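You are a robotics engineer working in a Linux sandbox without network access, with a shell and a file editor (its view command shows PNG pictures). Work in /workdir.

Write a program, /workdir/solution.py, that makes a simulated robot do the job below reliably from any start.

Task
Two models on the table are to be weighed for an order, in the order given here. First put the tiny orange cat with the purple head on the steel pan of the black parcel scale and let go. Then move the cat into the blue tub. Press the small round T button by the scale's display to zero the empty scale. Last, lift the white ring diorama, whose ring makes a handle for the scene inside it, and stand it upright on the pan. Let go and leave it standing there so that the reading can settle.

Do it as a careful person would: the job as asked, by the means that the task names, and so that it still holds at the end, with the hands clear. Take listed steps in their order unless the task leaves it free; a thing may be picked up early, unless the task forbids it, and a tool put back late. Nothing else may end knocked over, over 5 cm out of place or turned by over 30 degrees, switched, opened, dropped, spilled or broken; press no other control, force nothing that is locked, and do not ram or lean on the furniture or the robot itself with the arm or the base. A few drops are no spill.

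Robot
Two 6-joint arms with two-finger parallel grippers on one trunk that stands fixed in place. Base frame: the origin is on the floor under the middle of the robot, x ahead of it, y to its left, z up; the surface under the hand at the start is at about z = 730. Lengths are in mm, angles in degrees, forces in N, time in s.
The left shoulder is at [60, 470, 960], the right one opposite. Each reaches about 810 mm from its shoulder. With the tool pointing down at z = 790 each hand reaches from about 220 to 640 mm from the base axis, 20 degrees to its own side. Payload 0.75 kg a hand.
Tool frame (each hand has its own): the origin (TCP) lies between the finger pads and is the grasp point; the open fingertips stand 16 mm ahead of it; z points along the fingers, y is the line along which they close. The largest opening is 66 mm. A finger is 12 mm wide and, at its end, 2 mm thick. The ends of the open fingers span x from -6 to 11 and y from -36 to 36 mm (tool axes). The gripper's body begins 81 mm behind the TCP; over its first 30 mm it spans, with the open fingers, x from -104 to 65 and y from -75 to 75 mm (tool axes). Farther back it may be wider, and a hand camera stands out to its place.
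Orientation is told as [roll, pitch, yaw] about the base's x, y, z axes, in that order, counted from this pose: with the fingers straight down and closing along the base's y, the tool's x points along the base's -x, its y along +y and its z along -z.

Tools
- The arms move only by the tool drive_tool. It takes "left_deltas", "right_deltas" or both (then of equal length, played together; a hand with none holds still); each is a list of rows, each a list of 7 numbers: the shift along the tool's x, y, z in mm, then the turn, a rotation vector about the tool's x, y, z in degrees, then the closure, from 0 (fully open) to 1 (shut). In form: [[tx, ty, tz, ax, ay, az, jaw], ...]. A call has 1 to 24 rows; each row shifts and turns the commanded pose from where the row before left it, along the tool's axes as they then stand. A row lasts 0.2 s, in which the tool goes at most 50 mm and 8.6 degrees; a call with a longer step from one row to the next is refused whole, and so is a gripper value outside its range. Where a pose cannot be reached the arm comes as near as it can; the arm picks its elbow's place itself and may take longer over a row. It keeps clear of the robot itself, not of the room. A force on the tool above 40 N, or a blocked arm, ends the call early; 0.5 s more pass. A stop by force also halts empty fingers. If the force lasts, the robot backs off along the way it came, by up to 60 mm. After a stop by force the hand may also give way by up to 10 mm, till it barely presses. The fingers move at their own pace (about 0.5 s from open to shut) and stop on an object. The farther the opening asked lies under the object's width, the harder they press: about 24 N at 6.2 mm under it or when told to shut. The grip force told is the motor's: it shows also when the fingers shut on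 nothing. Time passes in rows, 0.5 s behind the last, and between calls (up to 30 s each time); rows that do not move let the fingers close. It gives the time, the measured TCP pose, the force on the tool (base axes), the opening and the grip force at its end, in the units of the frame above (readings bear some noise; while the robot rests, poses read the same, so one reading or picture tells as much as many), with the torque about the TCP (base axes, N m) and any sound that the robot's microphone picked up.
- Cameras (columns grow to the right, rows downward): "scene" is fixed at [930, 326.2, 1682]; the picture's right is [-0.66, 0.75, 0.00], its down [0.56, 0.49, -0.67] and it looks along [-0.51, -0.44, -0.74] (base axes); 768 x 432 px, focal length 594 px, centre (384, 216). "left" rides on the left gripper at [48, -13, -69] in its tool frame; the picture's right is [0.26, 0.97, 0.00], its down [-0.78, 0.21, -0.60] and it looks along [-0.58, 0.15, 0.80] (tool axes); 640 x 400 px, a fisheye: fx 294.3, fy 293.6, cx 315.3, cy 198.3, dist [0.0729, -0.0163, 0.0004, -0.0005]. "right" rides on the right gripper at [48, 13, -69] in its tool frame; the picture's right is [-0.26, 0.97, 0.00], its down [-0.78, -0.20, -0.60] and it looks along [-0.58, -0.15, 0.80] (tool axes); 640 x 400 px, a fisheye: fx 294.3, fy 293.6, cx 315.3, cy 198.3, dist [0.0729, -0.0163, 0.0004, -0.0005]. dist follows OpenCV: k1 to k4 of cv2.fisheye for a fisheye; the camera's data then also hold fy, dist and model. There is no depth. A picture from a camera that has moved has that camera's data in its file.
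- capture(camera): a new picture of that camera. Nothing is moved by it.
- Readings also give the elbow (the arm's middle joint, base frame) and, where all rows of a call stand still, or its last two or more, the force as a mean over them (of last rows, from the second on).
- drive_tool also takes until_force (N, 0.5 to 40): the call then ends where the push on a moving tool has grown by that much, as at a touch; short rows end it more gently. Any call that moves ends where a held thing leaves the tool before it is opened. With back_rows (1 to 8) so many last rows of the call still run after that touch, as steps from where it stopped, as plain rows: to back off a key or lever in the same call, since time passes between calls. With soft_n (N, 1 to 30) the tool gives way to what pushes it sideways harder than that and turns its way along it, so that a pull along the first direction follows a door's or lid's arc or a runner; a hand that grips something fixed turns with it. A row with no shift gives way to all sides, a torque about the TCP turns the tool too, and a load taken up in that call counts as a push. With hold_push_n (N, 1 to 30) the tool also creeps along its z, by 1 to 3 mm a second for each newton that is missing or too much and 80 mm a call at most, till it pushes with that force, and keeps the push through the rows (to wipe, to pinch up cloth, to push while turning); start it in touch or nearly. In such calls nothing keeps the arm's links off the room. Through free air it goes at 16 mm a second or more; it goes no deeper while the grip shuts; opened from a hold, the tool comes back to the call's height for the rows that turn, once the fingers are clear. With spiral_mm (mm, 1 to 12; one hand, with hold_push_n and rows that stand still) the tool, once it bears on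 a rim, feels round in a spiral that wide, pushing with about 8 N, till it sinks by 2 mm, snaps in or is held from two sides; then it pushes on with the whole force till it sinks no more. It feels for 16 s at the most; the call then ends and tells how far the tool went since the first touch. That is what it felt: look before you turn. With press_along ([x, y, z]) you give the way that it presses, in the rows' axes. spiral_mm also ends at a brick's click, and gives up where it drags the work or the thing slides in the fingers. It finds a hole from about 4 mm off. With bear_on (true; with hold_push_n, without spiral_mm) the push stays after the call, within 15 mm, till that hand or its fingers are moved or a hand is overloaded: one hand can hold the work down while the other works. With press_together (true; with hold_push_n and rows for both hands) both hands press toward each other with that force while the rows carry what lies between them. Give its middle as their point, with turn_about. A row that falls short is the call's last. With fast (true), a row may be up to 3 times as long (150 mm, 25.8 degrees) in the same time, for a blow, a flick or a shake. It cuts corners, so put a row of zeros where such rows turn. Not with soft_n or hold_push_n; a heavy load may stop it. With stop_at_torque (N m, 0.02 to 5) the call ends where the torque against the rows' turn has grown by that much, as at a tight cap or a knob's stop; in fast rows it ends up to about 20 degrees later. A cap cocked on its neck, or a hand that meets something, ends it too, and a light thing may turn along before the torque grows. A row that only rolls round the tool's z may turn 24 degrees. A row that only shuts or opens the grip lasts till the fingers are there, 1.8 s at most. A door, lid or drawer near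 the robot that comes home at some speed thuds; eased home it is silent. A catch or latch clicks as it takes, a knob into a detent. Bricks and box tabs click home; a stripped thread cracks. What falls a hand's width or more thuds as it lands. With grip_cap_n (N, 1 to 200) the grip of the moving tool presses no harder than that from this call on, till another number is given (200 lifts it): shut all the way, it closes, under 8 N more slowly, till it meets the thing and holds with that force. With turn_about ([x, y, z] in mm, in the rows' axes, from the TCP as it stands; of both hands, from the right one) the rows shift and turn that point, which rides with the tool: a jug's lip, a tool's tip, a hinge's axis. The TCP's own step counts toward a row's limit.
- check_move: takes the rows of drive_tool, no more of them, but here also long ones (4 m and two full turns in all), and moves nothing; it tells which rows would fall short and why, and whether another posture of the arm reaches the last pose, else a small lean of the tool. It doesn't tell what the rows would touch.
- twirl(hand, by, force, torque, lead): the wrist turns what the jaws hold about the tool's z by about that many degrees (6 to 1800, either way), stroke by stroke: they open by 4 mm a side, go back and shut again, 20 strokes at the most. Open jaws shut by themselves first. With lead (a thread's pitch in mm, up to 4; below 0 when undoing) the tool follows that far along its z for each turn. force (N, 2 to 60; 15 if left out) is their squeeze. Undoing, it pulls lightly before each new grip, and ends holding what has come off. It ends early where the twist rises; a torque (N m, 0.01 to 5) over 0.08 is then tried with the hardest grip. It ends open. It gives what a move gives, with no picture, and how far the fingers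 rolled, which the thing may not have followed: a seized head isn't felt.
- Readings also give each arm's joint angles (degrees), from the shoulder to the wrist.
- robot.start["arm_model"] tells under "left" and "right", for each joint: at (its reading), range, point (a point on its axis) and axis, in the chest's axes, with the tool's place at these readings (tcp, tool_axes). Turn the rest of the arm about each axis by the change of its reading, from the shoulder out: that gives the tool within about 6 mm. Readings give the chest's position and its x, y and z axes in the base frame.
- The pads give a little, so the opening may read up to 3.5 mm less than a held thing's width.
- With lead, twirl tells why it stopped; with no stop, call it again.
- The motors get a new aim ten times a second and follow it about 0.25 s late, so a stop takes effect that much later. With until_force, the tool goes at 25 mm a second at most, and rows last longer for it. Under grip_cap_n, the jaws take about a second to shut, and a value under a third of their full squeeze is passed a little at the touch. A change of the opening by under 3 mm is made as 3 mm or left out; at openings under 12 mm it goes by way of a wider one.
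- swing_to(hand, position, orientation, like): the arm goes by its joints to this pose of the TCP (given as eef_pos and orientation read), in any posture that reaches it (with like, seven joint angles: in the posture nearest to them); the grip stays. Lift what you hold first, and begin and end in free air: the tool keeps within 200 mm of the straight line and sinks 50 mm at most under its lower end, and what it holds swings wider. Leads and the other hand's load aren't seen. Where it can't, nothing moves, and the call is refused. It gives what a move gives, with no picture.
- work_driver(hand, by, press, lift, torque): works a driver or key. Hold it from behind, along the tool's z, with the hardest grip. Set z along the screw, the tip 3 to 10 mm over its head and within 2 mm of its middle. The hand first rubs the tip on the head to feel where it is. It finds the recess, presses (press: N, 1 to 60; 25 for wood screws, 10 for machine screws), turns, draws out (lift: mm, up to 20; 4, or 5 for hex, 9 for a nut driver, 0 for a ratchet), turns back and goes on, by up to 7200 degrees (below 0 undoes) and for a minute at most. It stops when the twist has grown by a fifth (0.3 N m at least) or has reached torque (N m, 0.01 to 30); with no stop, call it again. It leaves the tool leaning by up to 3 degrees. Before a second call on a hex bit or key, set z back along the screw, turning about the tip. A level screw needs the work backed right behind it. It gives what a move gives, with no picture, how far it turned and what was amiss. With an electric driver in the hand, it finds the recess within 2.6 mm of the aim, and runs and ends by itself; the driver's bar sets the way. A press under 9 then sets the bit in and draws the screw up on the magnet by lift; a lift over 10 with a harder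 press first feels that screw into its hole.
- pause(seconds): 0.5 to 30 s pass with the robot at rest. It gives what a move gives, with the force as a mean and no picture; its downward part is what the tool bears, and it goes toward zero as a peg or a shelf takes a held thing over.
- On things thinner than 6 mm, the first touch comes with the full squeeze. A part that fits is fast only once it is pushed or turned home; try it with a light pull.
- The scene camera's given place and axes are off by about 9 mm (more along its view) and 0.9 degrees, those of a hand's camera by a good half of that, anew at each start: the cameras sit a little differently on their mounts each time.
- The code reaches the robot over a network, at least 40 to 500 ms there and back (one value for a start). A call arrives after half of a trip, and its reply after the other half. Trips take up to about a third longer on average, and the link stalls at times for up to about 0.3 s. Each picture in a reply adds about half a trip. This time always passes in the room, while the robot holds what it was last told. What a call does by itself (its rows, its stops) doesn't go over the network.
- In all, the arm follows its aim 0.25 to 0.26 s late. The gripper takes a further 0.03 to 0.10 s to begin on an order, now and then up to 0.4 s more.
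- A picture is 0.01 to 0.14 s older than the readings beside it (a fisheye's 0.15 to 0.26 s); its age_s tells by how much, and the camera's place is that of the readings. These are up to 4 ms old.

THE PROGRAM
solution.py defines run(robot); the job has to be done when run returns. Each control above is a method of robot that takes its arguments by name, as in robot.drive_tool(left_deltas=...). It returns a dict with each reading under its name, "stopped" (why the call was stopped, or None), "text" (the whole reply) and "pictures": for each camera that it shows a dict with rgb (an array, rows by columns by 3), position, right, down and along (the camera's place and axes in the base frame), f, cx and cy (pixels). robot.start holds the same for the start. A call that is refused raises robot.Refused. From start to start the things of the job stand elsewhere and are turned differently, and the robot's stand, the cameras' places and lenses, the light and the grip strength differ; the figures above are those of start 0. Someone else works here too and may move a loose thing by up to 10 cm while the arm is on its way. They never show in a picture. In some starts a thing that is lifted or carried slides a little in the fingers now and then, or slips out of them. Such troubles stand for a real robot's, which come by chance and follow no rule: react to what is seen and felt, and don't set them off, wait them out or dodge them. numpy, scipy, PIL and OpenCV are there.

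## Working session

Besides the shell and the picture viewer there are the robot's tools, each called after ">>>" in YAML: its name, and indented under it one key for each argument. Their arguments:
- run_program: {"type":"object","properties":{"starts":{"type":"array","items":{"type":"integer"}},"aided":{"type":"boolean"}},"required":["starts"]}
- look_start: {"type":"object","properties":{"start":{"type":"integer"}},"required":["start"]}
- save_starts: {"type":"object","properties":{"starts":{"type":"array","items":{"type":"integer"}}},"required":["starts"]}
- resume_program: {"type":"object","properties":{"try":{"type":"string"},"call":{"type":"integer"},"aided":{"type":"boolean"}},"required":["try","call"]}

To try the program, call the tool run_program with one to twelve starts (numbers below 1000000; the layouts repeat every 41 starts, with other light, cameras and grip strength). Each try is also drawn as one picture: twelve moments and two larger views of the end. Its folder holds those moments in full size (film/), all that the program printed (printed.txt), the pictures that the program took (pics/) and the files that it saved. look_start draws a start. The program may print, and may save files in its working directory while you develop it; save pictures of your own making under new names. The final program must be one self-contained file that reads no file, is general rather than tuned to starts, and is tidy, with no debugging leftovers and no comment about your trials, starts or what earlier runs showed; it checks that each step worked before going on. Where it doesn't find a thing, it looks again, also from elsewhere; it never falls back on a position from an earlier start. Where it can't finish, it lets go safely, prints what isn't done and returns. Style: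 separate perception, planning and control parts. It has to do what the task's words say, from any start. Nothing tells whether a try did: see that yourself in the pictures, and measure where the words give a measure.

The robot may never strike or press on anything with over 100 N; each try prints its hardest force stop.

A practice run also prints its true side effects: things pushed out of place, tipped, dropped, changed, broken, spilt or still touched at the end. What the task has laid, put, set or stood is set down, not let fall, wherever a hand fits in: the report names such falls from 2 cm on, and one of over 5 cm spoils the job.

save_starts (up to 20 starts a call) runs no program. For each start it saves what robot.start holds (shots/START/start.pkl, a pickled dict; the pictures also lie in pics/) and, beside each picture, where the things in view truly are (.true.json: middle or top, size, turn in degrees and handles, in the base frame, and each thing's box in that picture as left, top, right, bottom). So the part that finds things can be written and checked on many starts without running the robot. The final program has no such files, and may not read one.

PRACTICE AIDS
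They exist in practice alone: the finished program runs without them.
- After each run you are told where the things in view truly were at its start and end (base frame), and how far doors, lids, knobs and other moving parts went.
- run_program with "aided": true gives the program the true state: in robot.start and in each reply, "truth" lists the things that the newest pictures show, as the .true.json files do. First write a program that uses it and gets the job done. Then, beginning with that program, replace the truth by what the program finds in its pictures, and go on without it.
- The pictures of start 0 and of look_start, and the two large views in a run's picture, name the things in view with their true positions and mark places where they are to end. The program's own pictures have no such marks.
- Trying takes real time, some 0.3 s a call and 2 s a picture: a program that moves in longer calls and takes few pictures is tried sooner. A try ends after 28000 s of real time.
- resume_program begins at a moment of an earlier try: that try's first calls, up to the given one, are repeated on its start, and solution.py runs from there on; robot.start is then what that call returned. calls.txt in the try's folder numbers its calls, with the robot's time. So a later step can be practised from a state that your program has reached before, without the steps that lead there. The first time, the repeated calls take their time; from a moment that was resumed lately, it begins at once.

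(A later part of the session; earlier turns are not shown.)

View /workdir/dev/a.png

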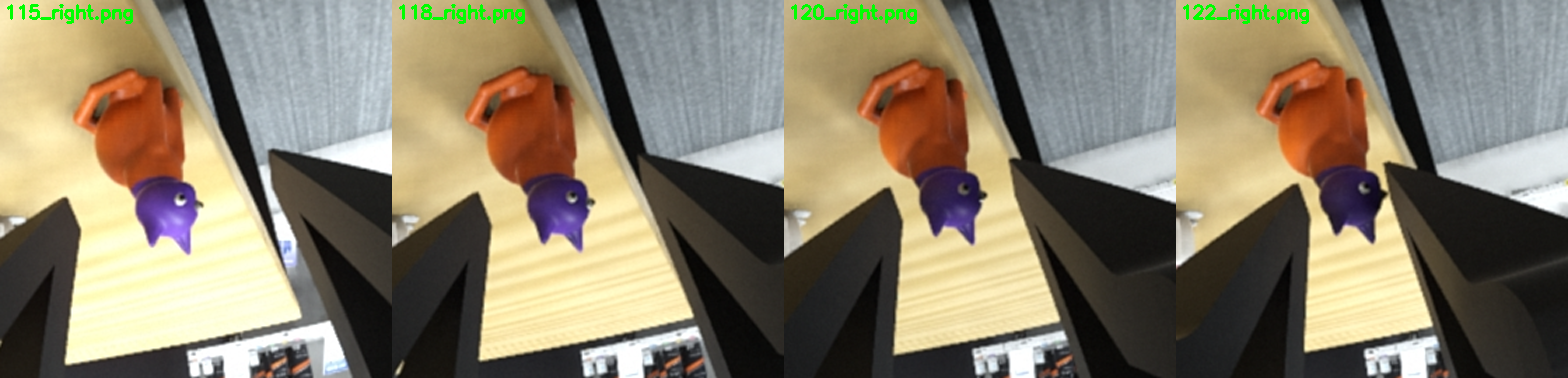

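```bash
cd /workdir && wc -l src/*.py && cat dev/build.sh && cat src/d_*.py | head -700
```

```text
  176 src/a_geometry.py
  309 src/b_pictures.py
  436 src/c_perception.py
  567 src/d_planning.py
  142 src/e_control.py
  314 src/f_job.py
 1944 total
cd /workdir; cat src/*.py > lib.py; cp lib.py solution.py
[ "$1" = final ] || cat dev/rec.py >> solution.py


# ======================================================================================
# Planning: bodies and clearance
# ======================================================================================

STAND_FRONT, STAND_BELOW_SHOULDER = 185.0, 125.0
FURNITURE_GAP, FURNITURE_TOP = 90.0, TABLE_Z + 240.0


class Spheres(namedtuple("Spheres", "centre radius touching")):
    """A body as spheres. The touching ones are meant to come close to the surface under them."""

    @staticmethod
    def of(centres, radius, touching=False):
        centres = np.reshape(centres, (-1, 3)).astype(float)
        return Spheres(centres, np.full(len(centres), float(radius)), np.full(len(centres), touching))

    @staticmethod
    def join(parts):
        return Spheres(*(np.concatenate(column) for column in zip(*parts)))

    def placed(self, pose):
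        return self._replace(centre=pose.apply(self.centre))


def hand_spheres(side, opening):
    parts, camera_y = [], 13 if side == "right" else -13
    for depth in (1.3, 6, 13, 22, 33, 46, 62):
        radius = (FINGER_TIP_THICKNESS + (FINGER_FLARE_Y[1] - FINGER_FLARE_Y[0]) * depth) / 2
        back, front = (FINGER_TIP_X[i] + FINGER_FLARE_X[i] * depth for i in (0, 1))
        across = opening / 2 + FINGER_FLARE_Y[0] * depth + radius
        centres = grid_of([back + radius, front - radius], [-across, across], [FINGER_TIP_Z - depth])
        parts.append(Spheres.of(centres, radius, touching=depth < 30))
    knuckle = opening / 2 + 20
    return Spheres.join(parts + [
        Spheres.of(grid_of([-14, 14], [-knuckle, knuckle], [-55]), 16),
        Spheres.of(grid_of([-13, 13], [-60, -30, 0, 30, 60], [-80]), 17),
        Spheres.of([[52, camera_y, -76], [36, camera_y, -82]], 15),
        Spheres.of([[-84, -8, -96], [-84, 8, -96], [-50, 0, -104]], 27),
        Spheres.of(grid_of([0], [0], [-110, -135, -160, -185, -210]), 35)])


def ring_spheres():
    band = RING_MIDDLE + (RING_RADIUS - 8) * rot_y(np.arange(-135, 136, 15) * DEG)[..., 2]
    foot = grid_of([-51, -17, 17, 51], [-28, 0, 28], [4])
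    return Spheres.join([Spheres.of(band + [0, side * (RING_HALF_WIDTH - 8), 0], 9) for side in (-1, 1)]
                        + [Spheres.of(foot, 4, touching=True)])


def box_distance(points, half):
    beyond = np.abs(points) - half
    return np.linalg.norm(np.maximum(beyond, 0), axis=-1) + np.minimum(beyond.max(-1), 0)


def ring_distance(points):
    """With some room to spare, since the ring topples easily."""
    radial = np.hypot(points[..., 0], points[..., 2] - RING_MIDDLE[2])
    disc = box_distance(np.stack([radial, points[..., 1]], -1), [RING_RADIUS, RING_HALF_WIDTH + 4])
    return np.minimum(disc, box_distance(points - RING_FOOT_HALF[2] * UP, RING_FOOT_HALF))


def tub_wall_distance(points):
    height = np.clip(points[..., 2:], 0, TUB_HEIGHT)
    half = TUB_HALF - TUB_CORNER - TUB_TAPER * (1 - height / TUB_HEIGHT)
    wall = np.abs(box_distance(points[..., :2], half) - TUB_CORNER + 1.5) - 1.5
    return np.hypot(np.maximum(wall, 0), points[..., 2] - height[..., 0])


def scale_distance(points):
    return box_distance(points - SCALE_HEIGHT / 2 * UP, np.append(SCALE_HALF, SCALE_HEIGHT / 2))


class Room:
    """Everything that a hand has to keep clear of."""

    def __init__(self, things, ground, spheres, floor, stand_top):
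        self.frames = {name: pose.inverse() for name, pose in things.items()}
        self.ground, self.spheres, self.floor, self.stand_top = ground, spheres, floor, stand_top

    def above_surfaces(self, points, touching):
        height = np.where(touching, np.inf, points[:, 2] - self.floor)
        if "scale" in self.frames:
            on_top = touching & (points[:, 2] > TABLE_Z + SCALE_HEIGHT)
            height = np.minimum(height, np.where(on_top, np.inf, scale_distance(self.frames["scale"].apply(points))))
        return height

    def from_furniture(self, points):
        """Chairs may stand round the table, except on the robot's side."""
        outside = [FURNITURE_GAP - self.ground.beyond_table(points), points[:, 2] - FURNITURE_TOP,
                   self.ground.near_edge + 2 * FURNITURE_GAP - points[:, 0]]
        return np.linalg.norm(np.maximum(outside, 0), axis=0)

    def from_obstacles(self, points):
        stand = np.hypot(np.maximum(points[:, 0] - STAND_FRONT, 0), np.maximum(points[:, 2] - self.stand_top, 0))
        gaps = [stand, self.from_furniture(points), self.ground.clutter_distance(points)]
        gaps += [distance(self.frames[name].apply(points))
                 for name, distance in (("ring", ring_distance), ("tub", tub_wall_distance)) if name in self.frames]
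        gaps += [np.linalg.norm(points - centre, axis=1) - radius for centre, radius, _ in zip(*self.spheres)]
        return np.min(gaps, axis=0)

    def clearance(self, centres, body, may_touch):
        """The least gap of a body, for each set of places of its spheres."""
        points, shape = centres.reshape(-1, 3), centres.shape[:-1]
        touching = np.broadcast_to(body.touching & may_touch, shape).ravel()
        gaps = np.minimum(self.above_surfaces(points, touching), self.from_obstacles(points))
        return (gaps.reshape(shape) - body.radius).min(-1)


class Mover:
    """One arm with its true joint offsets, its fingers and its load, in a room.
    `shunned` lists the tool's poses at which something went wrong."""

    FOREARM = Spheres.of(grid_of([0], [0], np.arange(0, 290, 36)), 36)

    def __init__(self, side, chain, offsets, room, opening, load, shunned):
        self.side, self.chain, self.offsets, self.room, self.shunned = side, chain, offsets, room, shunned
        self.hand = Spheres.join([hand_spheres(side, opening)] + ([load] if load else []))
        self.body = Spheres.join([self.hand, self.FOREARM])

    def solve(self, tool, bend):
        """Joint readings that bring the tool to these true poses, and their slack."""
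        true = self.chain.solve(tool.shifted(-self.offsets.base), bend)
        q = true - self.offsets.joints
        return q, np.minimum(self.chain.slack(q), self.chain.slack(true))

    def tool(self, q):
        return self.chain.tool(q + self.offsets.joints).shifted(self.offsets.base)

    def centres(self, q):
        fore, _, tool = self.chain.links(q + self.offsets.joints)
        return np.concatenate([tool.apply(self.hand.centre), fore.apply(self.FOREARM.centre)], -2) + self.offsets.base

    def clearance(self, q, may_touch=False):
        return np.concatenate([np.zeros(0)] + [self.room.clearance(self.centres(q[i:i + 1000]), self.body, may_touch)
                                               for i in range(0, len(q), 1000)])


# ======================================================================================
# Planning: paths
# ======================================================================================

TRAVEL_MARGINS = (24.0, 15.0, 8.0)
JOINT_REACHES = np.array([550.0, 550.0, 400.0, 150.0, 200.0, 100.0])


def tool_turn(azimuth, tilt):
    """A tool whose fingers close level and lean from straight down towards the azimuth."""
    return rot_z(azimuth) @ rot_y(-np.asarray(tilt)) @ TOOL_DOWN


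def azimuth_and_tilt(rot):
    azimuth = np.arctan2(-rot[..., 0, 1], rot[..., 1, 1])
    ahead = rot[..., 0, 2] * np.cos(azimuth) + rot[..., 1, 2] * np.sin(azimuth)
    return azimuth, np.arctan2(ahead, -rot[..., 2, 2])


def sweep(change):
    """About how far the arm's parts travel for a change of the joints."""
    return np.linalg.norm(change * JOINT_REACHES, axis=-1)


def legs_of(path, longest):
    """A path cut into pieces of about equal length, each without its starting posture."""
    dense = np.vstack([np.linspace(a, b, int(sweep(b - a) / 10) + 2)[1:] for a, b in zip(path, path[1:])])
    return np.array_split(dense, int(np.ceil(10 * len(dense) / longest)))


def way_points(mover, start, goal, count, steady, rng):
    """Random postures around the way from start to goal. Steady ones keep the tool's tilt."""
    share = rng.uniform(-0.25, 1.25, (count, 1)).clip(0, 1)
    between = mover.tool(start + share * (goal - start))
    ends = mover.tool(np.array([start, goal]))
    azimuth, tilt = azimuth_and_tilt(between.rot)[0], azimuth_and_tilt(ends.rot)[1]
    tilt = tilt[0] + share[:, 0] * (tilt[1] - tilt[0])
    wander = rng.uniform(0, 1, count)
    azimuth = azimuth + wander * rng.normal(0, 35 * DEG, count)
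    if not steady:
        tilt = tilt + wander * rng.normal(0, 20 * DEG, count)
    pos = ends.pos[0] + share * (ends.pos[1] - ends.pos[0])
    pos[:, :2] += wander[:, None] * rng.normal(0, 90, (count, 2))
    pos[:, 2] += rng.uniform(0, 1, count) * np.maximum(TABLE_Z + 330 - pos[:, 2], 60)
    q, slack = mover.solve(Pose(tool_turn(azimuth, tilt), pos), rng.choice(np.sign([start[4], goal[4]]), count))
    return q[(slack > 0) & (q[:, 2] > min(start[2], goal[2], 35 * DEG) - 3 * DEG)]


def find_path(mover, start, goal, rng, upright=None, over_table=False):
    """Postures from start to goal whose straight joint moves stay clear, or None.
    `upright` is a direction in the tool's frame that has to stay vertical."""
    ends = np.array([start, goal])
    end_gaps = mover.clearance(ends)

    def free(q, margin):
        near_ends = np.maximum(end_gaps, 0)[:, None] - 1.5 + 0.12 * sweep(q - ends[:, None])
        good = mover.clearance(q) >= np.minimum(margin, near_ends.min(0))
        if upright is not None:
            good &= mover.tool(q).rot[:, 2] @ upright > np.cos(9 * DEG)
        return good

    for margin in TRAVEL_MARGINS:
        nodes = way_points(mover, start, goal, 900, upright is not None, rng)
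        nodes = np.vstack([ends, nodes[free(nodes, margin)][:160]])
        length = sweep(nodes[:, None] - nodes) + 40
        if over_table:
            outside = mover.room.ground.beyond_table(mover.tool(nodes).pos).clip(0, 40)
            length *= 1 + (outside[:, None] + outside) / 20
        checked = set()
        while len(checked) < 350:
            cost, before = dijkstra(length, indices=1, return_predecessors=True)
            if not np.isfinite(cost[0]):
                break
            route = [0]
            while route[-1] != 1:
                route.append(before[route[-1]])
            for a, b in zip(route, route[1:]):
                if (a, b) not in checked:
                    checked.add((a, b))
                    steps = int(sweep(nodes[b] - nodes[a]) / 12) + 3
                    if not free(np.linspace(nodes[a], nodes[b], steps), margin).all():
                        length[a, b] = length[b, a] = 0
                        break
            else:
                return nodes[route]
    return None


# ======================================================================================
# Planning: where and how to take a thing and to set it down
# ======================================================================================

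HOVER = 50.0
FEELING_STEP, OVERTRAVEL = 3.0, 16.0
LEAST_CLEARANCE = 5.0
FINGER_MIDDLE_X = 3.8
AZIMUTHS = np.arange(-180, 180, 10) * DEG

# One way to take hold of a thing. hold(tilts) gives the tool's poses in the frame of the anchor.
Handling = namedtuple("Handling", "thing anchor hold tilts body opening widths lift keep_upright cost")
Spots = namedtuple("Spots", "place cost")
# `relay` holds the spots on the table that the thing is bound for, if it doesn't go straight to its goal.
Transfer = namedtuple("Transfer", "handling side source goal cost relay")


class Stops(namedtuple("Stops", "spot place tilt q cost")):
    """Ways to hold a thing at a place (x, y, z, azimuth of the tool), with the arm's posture."""

    def pick(self, index):
        return Stops(*(column[index] for column in self))


def belly_hold(tilt):
    """The belly between the pads, as low as the finger tips may go."""
    turn, in_tool = tool_turn(0.0, tilt), np.array([FINGER_MIDDLE_X, 0, FINGER_TIP_Z - 6])
    corners = grid_of(FINGER_TIP_X, [0], [FINGER_TIP_Z]) - in_tool
    lowest = (turn[..., 2, :] @ corners.T).min(-1)
    return Pose(turn, (4.0 - lowest)[..., None] * UP - turn @ in_tool)


def head_hold(tilt):
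    """The head between the pads: the cat hangs lower, so the hand needn't go as deep into the tub."""
    turn, in_tool = tool_turn(0.0, tilt), np.array([FINGER_MIDDLE_X, 0, FINGER_TIP_Z - 9])
    return Pose(turn, (CAT_HEAD_HEIGHT - 1) * UP - turn @ in_tool)


def ring_hold(tilt):
    """The top of the band between the pads, across its width."""
    turn, in_tool = tool_turn(0.0, tilt), np.array([FINGER_MIDDLE_X - 1, 0, 0])
    return Pose(turn, RING_MIDDLE + (RING_RADIUS - RING_WALL / 2) * UP - turn @ in_tool)


def button_hold(tilt):
    """The middle of the shut finger tips on the button."""
    turn = tool_turn(0.0, tilt)
    return Pose(turn, -turn @ np.array([np.mean(FINGER_TIP_X), 0, FINGER_TIP_Z]))


BY_BELLY = Handling("cat", "cat", belly_hold, np.arange(-30, 51, 5) * DEG, Spheres.of([0, 0, 12], 12, touching=True),
                    opening=48.0, widths=(6.0, 30.0), lift=50.0, keep_upright=False, cost=0.0)
BY_HEAD = BY_BELLY._replace(anchor="head", hold=head_hold, body=Spheres.of([0, 0, 15], 15, touching=True), cost=10.0)
BY_BAND = Handling("ring", "ring", ring_hold, np.arange(-55, 66, 5) * DEG, ring_spheres(),
                   opening=FULL_OPENING, widths=(36.0, 52.0), lift=32.0, keep_upright=True, cost=0.0)
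WITH_TIPS = Handling("scale", "scale", button_hold, np.arange(-20, 21, 10) * DEG, Spheres.of(4 * UP, 4, touching=True),
                     opening=FULL_OPENING, widths=None, lift=HOVER, keep_upright=False, cost=0.0)


def spots_around(frame, offsets, azimuths, cost):
    """Places (x, y, z, azimuth): each offset in a thing's frame with each azimuth."""
    points = np.repeat(frame.apply(offsets), len(azimuths), 0)
    return Spots(np.column_stack([points, np.tile(azimuths, len(offsets))]), np.repeat(cost, len(azimuths)))


def pan_spots_for_cat(scale):
    offsets = grid_of(np.arange(-40, 41, 20), np.arange(-42, 43, 14), [0])
    return spots_around(scale, PAN_MIDDLE + offsets, AZIMUTHS, (offsets ** 2).sum(1) / 28 ** 2)


def pan_spots_for_ring(scale):
    offsets = grid_of([-8, 0, 8], [-14, -7, 0, 7, 14], [0])
    spots = spots_around(scale, PAN_MIDDLE + offsets, AZIMUTHS, (offsets ** 2).sum(1) / 8 ** 2)
    foot = (scale.inverse() @ standing(spots.place)).apply(grid_of([-1, 1], [-1, 1], [0]) * RING_FOOT_HALF)
    inside = (np.abs(foot - PAN_MIDDLE)[..., :2] < PAN_HALF - 3).all((1, 2))
    return Spots(spots.place[inside], spots.cost[inside])


def tub_spots(tub):
    """On the tub's floor or, where the hand doesn't fit that deep, as little above it as can be."""
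    offsets = grid_of(np.arange(-54, 55, 18), np.arange(-88, 89, 22), [0, 7, 13, 19, 26, 33])
< truncated lines 318-324 >
... force."""
    twist = (q[:, 3] / (70 * DEG)) ** 2 + (q[:, 5] / (130 * DEG)) ** 2
    shortfalls = [3 - slack / (2 * DEG), 2 - np.abs(q[:, 4]) / (12 * DEG),
                  (46 * DEG - q[:, 2]) / (5 * DEG), (35 * DEG - q[:, 2]) / (1.5 * DEG)]
    return twist + (np.maximum(shortfalls, 0) ** 2).sum(0)


def rate_stops(mover, handling, spots, tilts, along_fingers):
    """The ways in which a hand can hold a thing at the spots and rise from there, best first.
    With `along_fingers` it also has room to come in that way."""
    fits = mover.room.clearance(standing(spots.place).apply(handling.body.centre), handling.body, may_touch=True)
    index, tilt, bend = grid_of(np.flatnonzero(fits > LEAST_CLEARANCE), tilts, [-1, 1]).T
    index = index.astype(int)
    tool = standing(spots.place[index]) @ handling.hold(tilt)
    q, slack = mover.solve(tool, bend)
    cost, strain = spots.cost[index] + (tilt / (22 * DEG)) ** 2, posture_cost(q, slack)
    for bad in mover.shunned:
        apart = ((tool.pos - bad.pos) ** 2).sum(1) / 50 ** 2 + ((tool.rot - bad.rot) ** 2).sum((1, 2)) / 0.3
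        cost += 15 * np.exp(-apart)
    alive = np.argsort(np.where(slack > 0, cost + strain, np.inf))[:min((slack > 0).sum(), 30000)]
    legs = [tool.shifted(share * handling.lift * UP) for share in (0, 0.5, 1)]
    legs += [tool.backed(share * HOVER) for share in (0.5, 1) if along_fingers]
    gap = fits[index]
    for leg in legs:
        there, slack = mover.solve(leg.pick(alive), bend[alive])
        gap[alive] = np.minimum(gap[alive], mover.clearance(there, may_touch=True))
        strain[alive] = np.maximum(strain[alive], posture_cost(there, slack))
        alive = alive[(gap[alive] > LEAST_CLEARANCE) & (slack > 0) & (np.abs(there - q[alive]).max(1) < 30 * DEG)]
    cost += strain + 0.12 * np.maximum(20 - gap, 0) ** 2
    alive = alive[np.argsort(cost[alive])]
    return Stops(index[alive], spots.place[index[alive]], tilt[alive], q[alive], cost[alive])


def plan_transfers(mover, handling, sources, goals, relay):
    """For each tilt the best way for one arm to take a thing from its source to a goal."""
    taken = rate_stops(mover, handling, sources, handling.tilts, along_fingers=True)
    set_down = rate_stops(mover, handling, goals, np.unique(taken.tilt), along_fingers=False)
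    plans = []
    for tilt in np.unique(set_down.tilt):
        a, b = (np.flatnonzero(stops.tilt == tilt)[:200] for stops in (taken, set_down))
        total = taken.cost[a, None] + set_down.cost[b] + sweep(taken.q[a, None] - set_down.q[b]) / 150
        i, j = np.unravel_index(total.argmin(), total.shape)
        plans.append(Transfer(handling, mover.side, taken.pick(a[i]), set_down.pick(b[j]),
                              total.min() + handling.cost, relay))
    return plans


def relay_spots(movers, handling, spots, goals):
    """The spots from which some arm can bring the thing on to a goal, with the cost of that."""
    onward = np.full(len(spots.cost), np.inf)
    for mover in movers:
        set_down = rate_stops(mover, handling, goals, handling.tilts, along_fingers=False)
        tilts, first = np.unique(set_down.tilt, return_index=True)
        taken = rate_stops(mover, handling, spots, tilts, along_fingers=True)
        np.minimum.at(onward, taken.spot, taken.cost + set_down.cost[first][np.searchsorted(tilts, taken.tilt)])
    alike = onward.reshape(-1, 2, len(AZIMUTHS) // 2)
    onward = np.broadcast_to(alike.min(1 if handling.keep_upright else (1, 2), keepdims=True), alike.shape).ravel()
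    return Spots(spots.place[np.isfinite(onward)], onward[np.isfinite(onward)])


# ======================================================================================
# Planning: with what is known at the moment
# ======================================================================================

TALLEST_THING = 205.0
RELAY_COST, AWKWARD_COST = 15.0, 30.0

# A tool pose in the frame of a thing (None: the base), so that it follows what is learnt of that thing.
Aim = namedtuple("Aim", "side anchor tool bend")
Grip = namedtuple("Grip", "aim load")


class Load:
    """A thing in a hand, with its pose and shape in the tool's frame."""

    def __init__(self, handling, side, tilt, relay=None):
        self.handling, self.name, self.side, self.tilt, self.relay = handling, handling.thing, side, tilt, relay
        self.in_tool = handling.hold(np.array(tilt)).inverse()
        self.body = handling.body.placed(self.in_tool)
        self.outline = self.in_tool.apply(HULLS[self.name])


class Planner:
    def __init__(self, sight, arms):
        self.sight, self.arms, self.rng = sight, arms, np.random.default_rng(0)
        self.floor, self.shunned = TABLE_Z + TALLEST_THING, {side: [] for side in SIDES}

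    def trust_map(self):
        """Until now the hands kept above everything that might stand on the table."""
        self.floor = TABLE_Z

    def shun(self, aim):
        self.shunned[aim.side].append(self._frame(aim.anchor) @ aim.tool)

    def mover(self, side, opening, load=None, without=(), with_other_arm=False):
        sight, spheres = self.sight, [Spheres.of([], 0)]
        without = [*without, load.name] if load else without
        things = {name: pose for name, pose in sight.places().items() if name not in without}
        if "cat" in things:
            spheres.append(Spheres.of(sight.belief["cat"], 12))
        if with_other_arm:
            other, = set(SIDES) - {side}
            idle = self.mover(other, FULL_OPENING)
            bulky = idle.body.radius > 12
            spheres.append(Spheres(idle.centres(self.arms[other].q)[bulky], idle.body.radius[bulky] + 15,
                                   idle.body.touching[bulky]))
        chain = self.arms[side].chain
        ground = sight.ground if self.floor > TABLE_Z else sight.mapped_ground()
        room = Room(things, ground, Spheres.join(spheres), self.floor, chain.shoulder[2] - STAND_BELOW_SHOULDER)
        return Mover(side, chain, sight.belief.offsets(side), room, opening, load and load.body, self.shunned[side])

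    def _frame(self, anchor):
        return self.sight.pose(anchor) if anchor else standing([0, 0, 0, 0])

    def aim(self, side, anchor, handling, stop):
        tool = standing(stop.place) @ handling.hold(np.array(stop.tilt))
        return Aim(side, anchor, self._frame(anchor).inverse() @ tool, np.sign(stop.q[4]))

    def aim_here(self, side):
        q, offsets = self.arms[side].q, self.sight.belief.offsets(side)
        tool = self.arms[side].chain.tool(q + offsets.joints).shifted(offsets.base)
        return Aim(side, None, tool, np.sign(q[4] + offsets.joints[4]))

    def posture(self, aim, up=0.0, back=0.0):
        tool, offsets = (self._frame(aim.anchor) @ aim.tool).backed(back), self.sight.belief.offsets(aim.side)
        return self.arms[aim.side].chain.solve(tool.shifted(up * UP - offsets.base), aim.bend) - offsets.joints

    def rest_posture(self, side):
        chain = self.arms[side].chain
        return chain.solve(Pose(tool_turn(0.0, 15 * DEG), chain.shoulder * [1, 0.96, 1] + [280, 0, 70]), 1)

    def path(self, side, goal, load=None, start=None):
        arm = self.arms[side]
        mover = self.mover(side, arm.opening, load, with_other_arm=start is None)
        upright = load.in_tool.rot @ UP if load and load.handling.keep_upright else None
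        return find_path(mover, arm.q if start is None else start, goal, self.rng, upright, over_table=bool(load))

    def way_out(self, side, load=None):
        """A short move that gives a hand more room if it is close to something, else None."""
        arm, here = self.arms[side], self.aim_here(side)
        mover = self.mover(side, arm.opening, load)
        if mover.clearance(arm.q[None])[0] > TRAVEL_MARGINS[-1]:
            return None
        ways = [np.linspace(arm.q, self.posture(here, up, back), 6)[1:] for up, back in ((45, 0), (25, 25), (0, 45))]
        return max(ways, key=lambda way: mover.clearance(way).clip(None, 20).sum() - sweep(way[-1] - arm.q) / 20)

    def view(self, side, target, distances, count=5000):
        """A posture from which a hand's camera sees a point from a new side, with the table all round it."""
        rng, mount, arm = self.rng, self.sight.belief.mount(side), self.arms[side]
        mover = self.mover(side, FULL_OPENING, with_other_arm=True)
        turn = tool_turn(rng.uniform(-np.pi, np.pi, count), rng.uniform(-25, 45, count) * DEG)
        line = (turn @ mount.rot @ unit(rng.uniform([-0.4, -0.4, 1], [0.4, -0.1, 1], (count, 3)))[..., None])[..., 0]
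        eye = target - line * rng.uniform(*distances, (count, 1))
        q, slack = mover.solve(Pose(turn, eye - turn @ mount.pos), 1)
        alive = np.flatnonzero(slack > 0)
        alive = alive[mover.clearance(q[alive]) > TRAVEL_MARGINS[0]]
        if not alive.size:
            return None
        q, slack, turn, line, eye = q[alive], slack[alive], turn[alive], line[alive], eye[alive]
        on_the_way = np.linspace(target - 45 * line, eye, 30)
        blocked = mover.room.from_obstacles(on_the_way.reshape(-1, 3)).reshape(30, -1).min(0) < 4
        rays = Pose(turn @ mount.rot, 0 * eye).apply(unit(grid_of([-0.6, 0, 0.6], [-0.4, 0, 0.4], [1])))
        ground = eye[:, None] + rays * (eye[:, None, 2:] - TABLE_Z) / np.maximum(-rays[..., 2:], 1e-3)
        earlier = unit(target - np.reshape(self.sight.eyes[side], (-1, 3)))
        sameness = np.exp((line @ earlier.T - 1) / (22 * DEG) ** 2).sum(1)
        cost = (posture_cost(q, slack) + sweep(q - arm.q) / 400 + 20 * blocked + 6 * sameness
                + 4 * (1 - in_work_area(ground).mean(1)) + np.linalg.norm(eye - target, axis=1) / 150)
        return q[cost.argmin()]

    def table_spots(self):
        """Places on the table where a thing may be put down in between."""
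        points = grid_of(np.arange(250, 661, 30), np.arange(-250, 251, 30), [TABLE_Z])
        points = points[(self.sight.ground.beyond_table(points) < -25) & (self.sight.level(points) == TABLE_Z)]
        return spots_around(self._frame(None), points, AZIMUTHS, np.zeros(len(points)))

    def pick_up(self, name, goals):
        """The best grip with which to bring a thing to one of the goals, or None."""
        return self._first_with_path(self._ways_to_bring(name, goals, [name]))

    def ring_bars_the_way(self, name, goals):
        return name != "ring" and bool(self._ways_to_bring(name, goals, [name, "ring"]))

    def pick_up_ring_to_put_aside(self, goals):
        """The best grip with which to take the ring out of the way, still in reach of its goals, or None."""
        movers = [self.mover(side, BY_BAND.opening, without=["ring"]) for side in SIDES]
        spots = relay_spots(movers, BY_BAND, self.table_spots(), goals)
        crowding = sum(np.exp(-(np.linalg.norm(spots.place[:, :3] - pose.pos, axis=1) / 190) ** 2)
                       for pose in self.sight.places().values())
        spots = spots._replace(cost=spots.cost + 100 * crowding)
        return self._first_with_path(self._transfers(movers, BY_BAND, spots, spots))

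    def _ways_to_bring(self, name, goals, without):
        """Where no hand can do it with ease, the thing may first go to a spot where it can be taken in another way."""
        handlings = [BY_BAND] if name == "ring" else [BY_BELLY, BY_HEAD] if self.sight.cat_is_upright() else [BY_BELLY]
        movers = [self.mover(side, handlings[0].opening, without=without) for side in SIDES]
        plans = [plan for handling in handlings for plan in self._transfers(movers, handling, goals, None)]
        if min((plan.cost for plan in plans), default=np.inf) > AWKWARD_COST:
            for handling in handlings:
                relay = relay_spots(movers, handling, self.table_spots(), goals)
                plans += self._transfers(movers, handling, relay._replace(cost=relay.cost + RELAY_COST), relay)
        return plans

    def _transfers(self, movers, handling, goals, relay):
        pose = self.sight.pose(handling.anchor)
        azimuths = pose.yaw + np.array([0, np.pi])
        if handling.thing == "cat":
            lengthwise = np.add.outer(azimuths, np.arange(-20, 21, 10) * DEG).ravel()
            azimuths = AZIMUTHS if self.sight.cat_is_upright() else lengthwise
        sources = spots_around(pose, np.zeros((1, 3)), azimuths, [0])
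        return [plan for mover in movers for plan in plan_transfers(mover, handling, sources, goals, relay)]

    def _first_with_path(self, plans):
        for handling, side, source, goal, _, relay in sorted(plans, key=lambda plan: plan.cost)[:8]:
            aims = [self.aim(side, handling.anchor, handling, stop) for stop in (source, goal)]
            start, end = (self.posture(aim, up=handling.lift) for aim in aims)
            load = Load(handling, side, source.tilt, relay)
            if self.path(side, end, load, start) is not None:
                return Grip(aims[0], load)
        return None

    def set_down(self, load, anchor, spots):
        """The aim at which to let go of a load and the path to above it, or None."""
        handling = load.handling
        mover = self.mover(load.side, handling.opening, without=[load.name])
        stops = rate_stops(mover, handling, spots, [load.tilt], along_fingers=False)
        ranking = np.argsort(stops.cost + sweep(stops.q - self.arms[load.side].q) / 150)
        for stop in map(stops.pick, ranking[:4]):
            aim = self.aim(load.side, anchor, handling, stop)
            path = self.path(load.side, self.posture(aim, up=handling.lift), load)
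            if path is not None:
                return aim, path
        return None

    def descent(self, load, aim, start):
        """Postures straight down from `start` mm over an aim: until the load would be well inside the
        surface under it, or as far as the hand has room."""
        foot = (self._frame(aim.anchor) @ aim.tool @ load.in_tool).pos
        height = foot[2] - self.sight.level(foot)
        ups = np.arange(start, -height - OVERTRAVEL, -FEELING_STEP)
        postures = np.array([self.posture(aim, up=up) for up in ups])
        gaps = self.mover(load.side, load.handling.opening, load).clearance(postures, may_touch=True)
        tight = np.flatnonzero((gaps < LEAST_CLEARANCE / 2) & (ups < -1) & (ups > 1 - height))
        return postures[:tight[0]] if tight.size else postures

    def press(self):
        """The aim at which a hand's shut fingers touch the button, or None."""
        spots = spots_around(self.sight.pose("scale"), BUTTON_TOP[None], AZIMUTHS, [0])
        options = [(side, rate_stops(self.mover(side, FULL_OPENING), WITH_TIPS, spots, WITH_TIPS.tilts, True))
                   for side in SIDES]
        options = [(side, stops.pick(0)) for side, stops in options if stops.cost.size]
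        if not options:
            return None
        side, stop = min(options, key=lambda option: option[1].cost + (option[1].tilt / (6 * DEG)) ** 2)
        return self.aim(side, "scale", WITH_TIPS, stop)
```

```bash
cd /workdir && cat src/e_control.py src/f_job.py
```

```text
# ======================================================================================
# Control
# ======================================================================================

class Setback(Exception):
    """Something didn't work out, though another try may."""


class Displaced(Setback):
    """A thing is no longer where the plan had it."""


FREE_PACE, LOADED_PACE, CAREFUL_PACE = 45.0, 26.0, 10.0


class Arm:
    """Drives one arm along joint paths. Friction leaves each joint short of its command, by a lag that
    depends on the way it last moved. The arm learns these lags and leads its commands by them."""

    FIRST_LAGS = np.array([[-0.15, 0.2, -0.4, -0.4, -0.3, -0.4], [0.15, 2.2, 0.5, 0.4, 0.4, 0.4]]) * DEG
    LARGEST_LAGS = np.array([1.0, 4.5, 2.5, 2.5, 2.5, 2.5]) * DEG
    LEAST_LAG_SPAN = np.array([0.1, 1.5, 0.3, 0.1, 0.1, 0.1]) * DEG
    LAG_GAIN = 15.0
    PACE_WEIGHTS = np.array([600.0, 600.0, 500.0, 330.0, 330.0, 330.0])
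    ROWS_A_CALL, ROW_SHIFT, ROW_TURN = 24, 45.0, 8 * DEG
    HELD_UP = 4.0

    def __init__(self, robot, side, chain):
        self.robot, self.side, self.chain = robot, side, chain
        self.lags, self.command, self.closure, self.clicks = self.FIRST_LAGS.copy(), None, 0.0, 0
        self._read(robot.start)

    def _read(self, reply):
        self.reply, self.opening = reply, reply[self.side + "_grip_width"]
        self.clicks += "click" in str(reply.get("heard"))
        self.q = self.chain.angles(reply[self.side + "_joint angles"])
        if abs(self.q[4]) > self.chain.WRIST_BEND[0]:
            self.q += wrap(self.chain.solve(tool_reading(reply, self.side), np.sign(self.q[4])) - self.q)

    def _lag_scale(self, q):
        """The shoulder's lag grows with the arm's reach."""
        reach = np.linalg.norm((self.chain.links(q)[1].pos - self.chain.shoulder)[:2])
        return np.array([1, max(reach / 380, 0.6), 1, 1, 1, 1])

    def _drive(self, rows, **options):
        for start in range(0, len(rows), self.ROWS_A_CALL):
            deltas = {self.side + "_deltas": rows[start:start + self.ROWS_A_CALL]}
            self._read(self.robot.drive_tool(**deltas, **options))
            if self.reply["stopped"]:
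                self.command = None
                raise Setback(self.reply["stopped"])

    def _still(self, count):
        return [[0.0] * 6 + [self.closure]] * count

    def _take_command(self):
        """Rows are steps from the commanded pose; where that isn't known, this sets it to where the arm is."""
        command = self.q - self.lags.mean(0) * self._lag_scale(self.q)
        tool = self.chain.tool(command)
        orientation = Rotation.from_matrix(tool.rot @ TOOL_DOWN).as_euler("xyz", degrees=True)
        try:
            self._read(self.robot.swing_to(hand=self.side, position=tool.pos.tolist(), orientation=orientation.tolist(),
                                           like=self.reply[self.side + "_joint angles"]))
        except self.robot.Refused:
            command = self.q
        self.command = command

    def _rows_to(self, command):
        step = self.chain.tool(self.command).inverse() @ self.chain.tool(command)
        turn = vector_of_rot(step.rot)
        if np.linalg.norm(step.pos) > self.ROW_SHIFT or np.linalg.norm(turn) > self.ROW_TURN:
            return self._rows_to((self.command + command) / 2) + self._rows_to(command)
        self.command = command
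        return [[*step.pos.tolist(), *(turn / DEG).tolist(), self.closure]]

    def follow(self, path, pace):
        """Moves through the postures, gently at both ends, at up to `pace` mm a row."""
        if self.command is None:
            self._take_command()
        path = np.vstack([self.q, path])
        along = np.append(0, np.cumsum(np.linalg.norm(np.diff(path, axis=0) * self.PACE_WEIGHTS, axis=1)))
        share = np.linspace(0, 1, int(1.6 * along[-1] / pace) + 2)
        eased = along[-1] * (share - 0.6 * np.sin(2 * np.pi * share) / (2 * np.pi))
        postures = np.transpose([np.interp(eased, along, joint) for joint in path.T])
        lag, rows = (self.q - self.command) / self._lag_scale(self.q), []
        for before, q in zip(postures, postures[1:]):
            lag = np.clip(np.clip(lag, *self.lags) - self.LAG_GAIN * (q - before), *self.lags)
            rows += self._rows_to(q - lag * self._lag_scale(q))
        self._drive(rows + self._still(3))
        if np.linalg.norm(self.chain.tool(self.q).pos - self.chain.tool(path[-1]).pos) > 40:
            self.command = None
            raise Setback("the arm fell short of its path")
        self._learn(lag)

    def _learn(self, intended):
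        actual = np.clip((self.q - self.command) / self._lag_scale(self.q), -self.LARGEST_LAGS, self.LARGEST_LAGS)
        low, high = self.lags
        self.lags = np.array([np.minimum(actual, np.where(low == intended, high - self.LEAST_LAG_SPAN, low)),
                              np.maximum(actual, np.where(high == intended, low + self.LEAST_LAG_SPAN, high))])

    def miss(self, q):
        error = self.chain.tool(q).inverse() @ self.chain.tool(self.q)
        return np.hypot(np.linalg.norm(error.pos), 60 * np.linalg.norm(vector_of_rot(error.rot)))

    def settle(self, q, tolerance):
        """Corrects the joints that are noticeably off until the tool is near enough to a posture.
        Sticking joints jump, so the tolerance grows with each correction."""
        for allowance in tolerance + 0.35 * np.arange(8):
            if self.miss(q) < allowance:
                return
            self.follow(np.where(np.abs(q - self.q) * JOINT_REACHES > 0.35, q, self.q), CAREFUL_PACE)

    def lower(self, postures):
        """Goes down step by step until something holds the hand up, then takes the pressure off."""
        self.follow(postures[0], CAREFUL_PACE)
        lag, least = postures[0] - self.command, self._height_over(postures[0])
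        for q in postures[1:]:
            self._drive(self._rows_to(q - lag) + self._still(2))
            least = min(least, self._height_over(q))
            if self._height_over(q) - least > self.HELD_UP:
                relieved = q + (postures[0] - postures[1]) * 0.8 * (self._height_over(q) - least) / FEELING_STEP
                self._drive(self._rows_to(relieved - lag) + self._still(1))
                return

    def _height_over(self, q):
        return self.chain.tool(self.q).pos[2] - self.chain.tool(q).pos[2]

    def grip(self, opening, rows=1):
        """Takes the fingers to an opening in so many steps; at 0 they squeeze whatever is between them."""
        closure = 1 - opening / FULL_OPENING
        if closure != self.closure:
            steps = np.linspace(1 - self.opening / FULL_OPENING, closure, rows + 1)[1:].clip(0, 1)
            self.closure = closure
            self._drive([[0.0] * 6 + [step] for step in steps.tolist()] + self._still(2))

    def push(self, force):
        """Presses along the fingers for a moment, then draws back."""
        self.command = None
        self._drive(self._still(10), hold_push_n=force)
        self._drive([[0.0, 0.0, -10.0, 0.0, 0.0, 0.0, self.closure]] * 5 + self._still(2))


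# ======================================================================================
# The job
# ======================================================================================

# A thing is to be brought to one of the spots on a support; it is there if it stands within `half` of `middle`.
Errand = namedtuple("Errand", "thing support spots middle half")
CAT_TO_PAN = Errand("cat", "scale", pan_spots_for_cat, PAN_MIDDLE[:2], PAN_HALF - 14)
CAT_TO_TUB = Errand("cat", "tub", tub_spots, (0, 0), TUB_HALF - 6)
RING_TO_PAN = Errand("ring", "scale", pan_spots_for_ring, PAN_MIDDLE[:2], (18, 24))

TRIES = 14
LOOK_EVERY = 200.0
HARDEST_PRESS = 27.0
FAR_VIEW, NEAR_VIEW = (280.0, 520.0), (190.0, 420.0)
AIM_HEIGHTS = {"scale": SCALE_HEIGHT, "ring": RING_MIDDLE[2], "tub": TUB_HEIGHT / 2, "cat": CAT_HEIGHT / 2}


class Unfinished(Exception):
    """A step can't be done."""


class Job:
    def __init__(self, robot):
        start, self.robot = robot.start, robot
        chains = {side: Chain(start["arm_model"][side], np.array(start["chest position"])) for side in SIDES}
        self.arms = {side: Arm(robot, side, chains[side]) for side in SIDES}
        pictures = {camera: self._picture(camera, start) for camera in ("scene", *SIDES)}
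        mounts = {side: tool_reading(start, side).inverse() @ pictures[side].read_pose for side in SIDES}
        self.sight = Sight(chains, mounts)
        self.planner = Planner(self.sight, self.arms)
        self.load, self.aim, self.ring_was_put_aside = None, None, False
        for picture in pictures.values():
            self.sight.digest(picture)

    # ---- looking

    def _picture(self, camera, reply):
        arm = self.arms.get(camera)
        return Picture(camera, reply["pictures"][camera], arm and arm.q, arm and arm.opening)

    def look(self, camera):
        return self.sight.digest(self._picture(camera, self.robot.capture(camera=camera)), self.load)

    def watch(self, side, name, places):
        """Tells whether a thing is in sight from here. Plans made for the given places end if any has changed."""
        seen = name in self.look(side) or name in self.look("scene")
        moved = self.sight.moved_since(places)
        if moved:
            raise Displaced("the %s is not where it was" % moved[0])
        return seen

    def look_from_elsewhere(self, side, name, distances, stray=0.0):
        """Takes a picture from a new side, of a thing or, while that isn't known, of some part of the table."""
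        rng = self.planner.rng
        if self.sight.knows(name):
            target = self.sight.pose(name).pos + AIM_HEIGHTS[name] * UP + np.append(rng.normal(0, stray, 2), 0)
        else:
            target = np.append(rng.uniform(WORK_AREA[0] + 120, WORK_AREA[1] - 120), TABLE_Z)
        self.make_way_for(side)
        self.arms[side].grip(FULL_OPENING)
        q = self.planner.view(side, target, distances)
        path = None if q is None else self.planner.path(side, q)
        if path is None:
            return []
        self.arms[side].follow(path[1:], FREE_PACE)
        return self.look(side)

    def survey(self):
        """Finds the things, and learns each arm's errors and what else stands on the table."""
        rounds = {"right": ["scale", "ring", "tub", "scale"], "left": ["cat", "ring", "cat", "scale", "cat"]}
        for side, names in rounds.items():
            for count, name in enumerate(names * 2):
                sightings = sum(cameras.count(side) for cameras in self.sight.sightings.values())
                if count < len(names) or sightings < 7 or not self.sight.finger_fits[side]:
                    self.persist(lambda: self.look_from_elsewhere(side, name, FAR_VIEW) is not None)
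        self.planner.trust_map()

    def search(self, name, cameras, looks):
        """Looks from new sides until one of the cameras has seen a thing where it now is; tells whether it has."""
        for count in range(looks):
            if set(self.sight.sightings[name]) & set(cameras):
                break
            nearest = self.sight.knows(name) and self.sight.pose(name).pos[1] < 0
            side = SIDES[(nearest + count // 2) % 2]
            if name not in self.look_from_elsewhere(side, name, NEAR_VIEW, stray=25 * max(count - 1, 0)):
                self.look("scene")
        return bool(set(self.sight.sightings[name]) & set(cameras))

    def find(self, name):
        """Makes sure that a hand's camera has seen a thing, first around its last place and then anywhere."""
        if not self.search(name, SIDES, 8):
            if not self.sight.sightings[name]:
                self.sight.forget(name)
            if not self.search(name, SIDES, 8):
                raise Unfinished("the %s can't be found" % name)

    def has_arrived(self, errand):
        """The tub's walls may hide the cat; then it counts that it was let go in there and shows nowhere else."""
        def is_there():
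            return self.sight.knows(errand.thing) and self.sight.lies_within(
                self.sight.pose(errand.thing).pos, errand.support, errand.half, errand.middle)
        if is_there() and not self.search(errand.thing, ("scene", *SIDES), 6) and errand.support != "tub":
            self.find(errand.thing)
        return is_there()

    # ---- moving

    def travel(self, side, path, name, places):
        """Follows a path and keeps an eye on a thing; tells whether that is in sight at the end."""
        if path is None:
            raise Setback("no clear path was found")
        for leg in legs_of(path, LOOK_EVERY):
            self.arms[side].follow(leg, LOADED_PACE if self.load else FREE_PACE)
            self.check_load()
            seen = self.watch(side, name, places)
        return seen

    def get_clear(self, side):
        way = self.planner.way_out(side, self.load if self.load and self.load.side == side else None)
        if way is not None:
            self.arms[side].follow(way, CAREFUL_PACE)

    def rest(self, side):
        arm, q = self.arms[side], self.planner.rest_posture(side)
        if arm.miss(q) > 40:
            path = self.planner.path(side, q)
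            if path is None:
                raise Setback("the %s arm has no clear path to its rest" % side)
            arm.follow(path[1:], FREE_PACE)

    def make_way_for(self, side):
        self.rest(*set(SIDES) - {side})

    def close_in(self, aim, handling):
        """Brings an empty hand over its aim and then up to it, correcting by what it sees."""
        arm, planner, places = self.arms[aim.side], self.planner, self.sight.places()
        self.aim = aim
        self.make_way_for(aim.side)
        arm.grip(handling.opening)
        if not self.travel(aim.side, planner.path(aim.side, planner.posture(aim, back=HOVER)), handling.thing, places):
            self.sight.sightings[handling.thing] = []
            raise Setback("the %s is not in sight from above it" % handling.thing)
        arm.settle(planner.posture(aim, back=HOVER), 3.0)
        arm.settle(planner.posture(aim, back=22), 2.0)
        self.watch(aim.side, handling.thing, places)

    # ---- handling

    def check_load(self):
        if self.load:
            least, most = self.load.handling.widths
            if not least < self.arms[self.load.side].opening < most:
                raise Setback("the %s is not between the fingers" % self.load.name)

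    def choose_grip(self, errand):
        """A grip on the errand's thing or, if the ring bars the way to that, on the ring."""
        goals = errand.spots(self.sight.pose(errand.support))
        grip = self.planner.pick_up(errand.thing, goals)
        if grip is None and not self.ring_was_put_aside and self.planner.ring_bars_the_way(errand.thing, goals):
            self.find("ring")
            grip = self.planner.pick_up_ring_to_put_aside(RING_TO_PAN.spots(self.sight.pose("scale")))
        if grip is None:
            self.sight.sightings[errand.thing] = []
            raise Setback("no grip on the %s was found" % errand.thing)
        return grip

    def take(self, grip):
        aim, load = grip
        planner, arm = self.planner, self.arms[aim.side]
        self.close_in(aim, load.handling)
        arm.settle(planner.posture(aim, back=6), 2.0)
        arm.settle(planner.posture(aim), 1.2)
        lifted = planner.posture(aim, up=load.handling.lift)
        self.load = load
        arm.grip(0, rows=8)
        self.check_load()
        self.aim = None
        arm.follow(lifted, CAREFUL_PACE)
        self.check_load()

    def put(self, errand):
        """Sets the load down where it is bound for or, failing that, on a free part of the table."""
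        load, planner, places = self.load, self.planner, self.sight.places()
        options = [(None, load.relay)] if load.relay else []
        if errand and errand.thing == load.name:
            options.append((errand.support, errand.spots(self.sight.pose(errand.support))))
        options.append((None, planner.table_spots()))
        plan = next(filter(None, (planner.set_down(load, *option) for option in options)), None)
        if plan is None:
            raise Setback("no place for the %s was found" % load.name)
        self.aim, path = plan
        self.travel(load.side, path, self.aim.anchor or "scale", places)
        self.arms[load.side].settle(planner.posture(self.aim, up=load.handling.lift), 3.0)
        self.let_go(planner.descent(load, self.aim, 18))

    def let_go(self, descent):
        """Lowers the load by feel, opens the fingers and rises from it."""
        handling, arm = self.load.handling, self.arms[self.load.side]
        arm.lower(descent)
        self.check_load()
        here = self.planner.aim_here(arm.side)
        self.drop_from_mind(here)
        arm.grip(handling.opening, rows=5)
        arm.follow(self.planner.posture(here, up=handling.lift), CAREFUL_PACE)
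        self.look(arm.side)

    def drop_from_mind(self, here):
        """Notes that the load has left the hand, and that it should be found under it."""
        load, self.load = self.load, None
        pose = here.tool @ load.in_tool
        self.sight.expect(load.name, standing([*pose.pos[:2], self.sight.level(pose.pos), pose.yaw]))

    def recover(self):
        try:
            self.check_load()
        except Setback:
            arm = self.arms[self.load.side]
            opening = self.load.handling.opening
            self.drop_from_mind(self.planner.aim_here(arm.side))
            arm.grip(opening)
        for side in SIDES:
            self.get_clear(side)

    def persist(self, attempt, tries=TRIES):
        """Repeats an attempt until it reports success, getting clear after each setback."""
        trouble = None
        for _ in range(tries):
            try:
                if trouble:
                    self.recover()
                trouble = self.aim = None
                if attempt():
                    return
            except (Setback, self.robot.Refused) as setback:
                trouble = setback
                if self.aim and not isinstance(setback, Displaced):
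                    self.planner.shun(self.aim)
                print("Trying again:", setback)
        raise Unfinished(str(trouble or "it didn't come out right"))

    # ---- steps

    def bring(self, errand):
        def attempt():
            if self.load is None:
                self.find(errand.support)
                if not self.has_arrived(errand):
                    self.find(errand.thing)
                if self.has_arrived(errand):
                    return True
                self.take(self.choose_grip(errand))
                self.ring_was_put_aside |= self.load.name != errand.thing
            self.put(errand)
            return False
        self.persist(attempt)
        self.robot.pause(seconds=2.0)

    def zero_scale(self):
        def attempt():
            self.find("scale")
            aim = self.planner.press()
            if aim is None:
                raise Setback("the button is out of reach")
            arm = self.arms[aim.side]
            self.close_in(aim, WITH_TIPS)
            arm.grip(0)
            arm.settle(self.planner.posture(aim, back=14), 1.5)
            clicks = arm.clicks
            arm.lower([self.planner.posture(aim, back=back) for back in np.arange(6, -OVERTRAVEL, -FEELING_STEP)])
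            if arm.clicks == clicks:
                arm.push(HARDEST_PRESS)
            arm.follow(self.planner.posture(aim, back=HOVER), CAREFUL_PACE)
            arm.grip(FULL_OPENING)
            if arm.clicks == clicks:
                raise Setback("the button didn't click")
            return True
        self.persist(attempt)

    def withdraw(self):
        """Sets down what a hand still holds and takes both hands away from the table."""
        def attempt():
            if self.load:
                self.put(None)
            for side in SIDES:
                self.get_clear(side)
                self.rest(side)
            return True
        try:
            self.persist(attempt, tries=4)
        except Unfinished:
            if self.load:
                self.let_go(self.planner.descent(self.load, self.planner.aim_here(self.load.side), 0))
            raise


def run(robot):
    job = Job(robot)
    steps = [("look the table over", job.survey),
             ("put the cat on the pan", lambda: job.bring(CAT_TO_PAN)),
             ("move the cat into the tub", lambda: job.bring(CAT_TO_TUB)),
             ("zero the scale", job.zero_scale),
             ("stand the ring on the pan", lambda: job.bring(RING_TO_PAN))]
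    try:
        while steps:
            steps[0][1]()
            steps.pop(0)
    except Exception as trouble:  # whatever went wrong, the hands still have to let go and withdraw
        print("Not done (%s): %s." % (trouble, "; ".join(words for words, _ in steps)))
    try:
        job.withdraw()
    except (Unfinished, Setback, robot.Refused) as trouble:
        print("The hands could not be taken away (%s)." % trouble)
```

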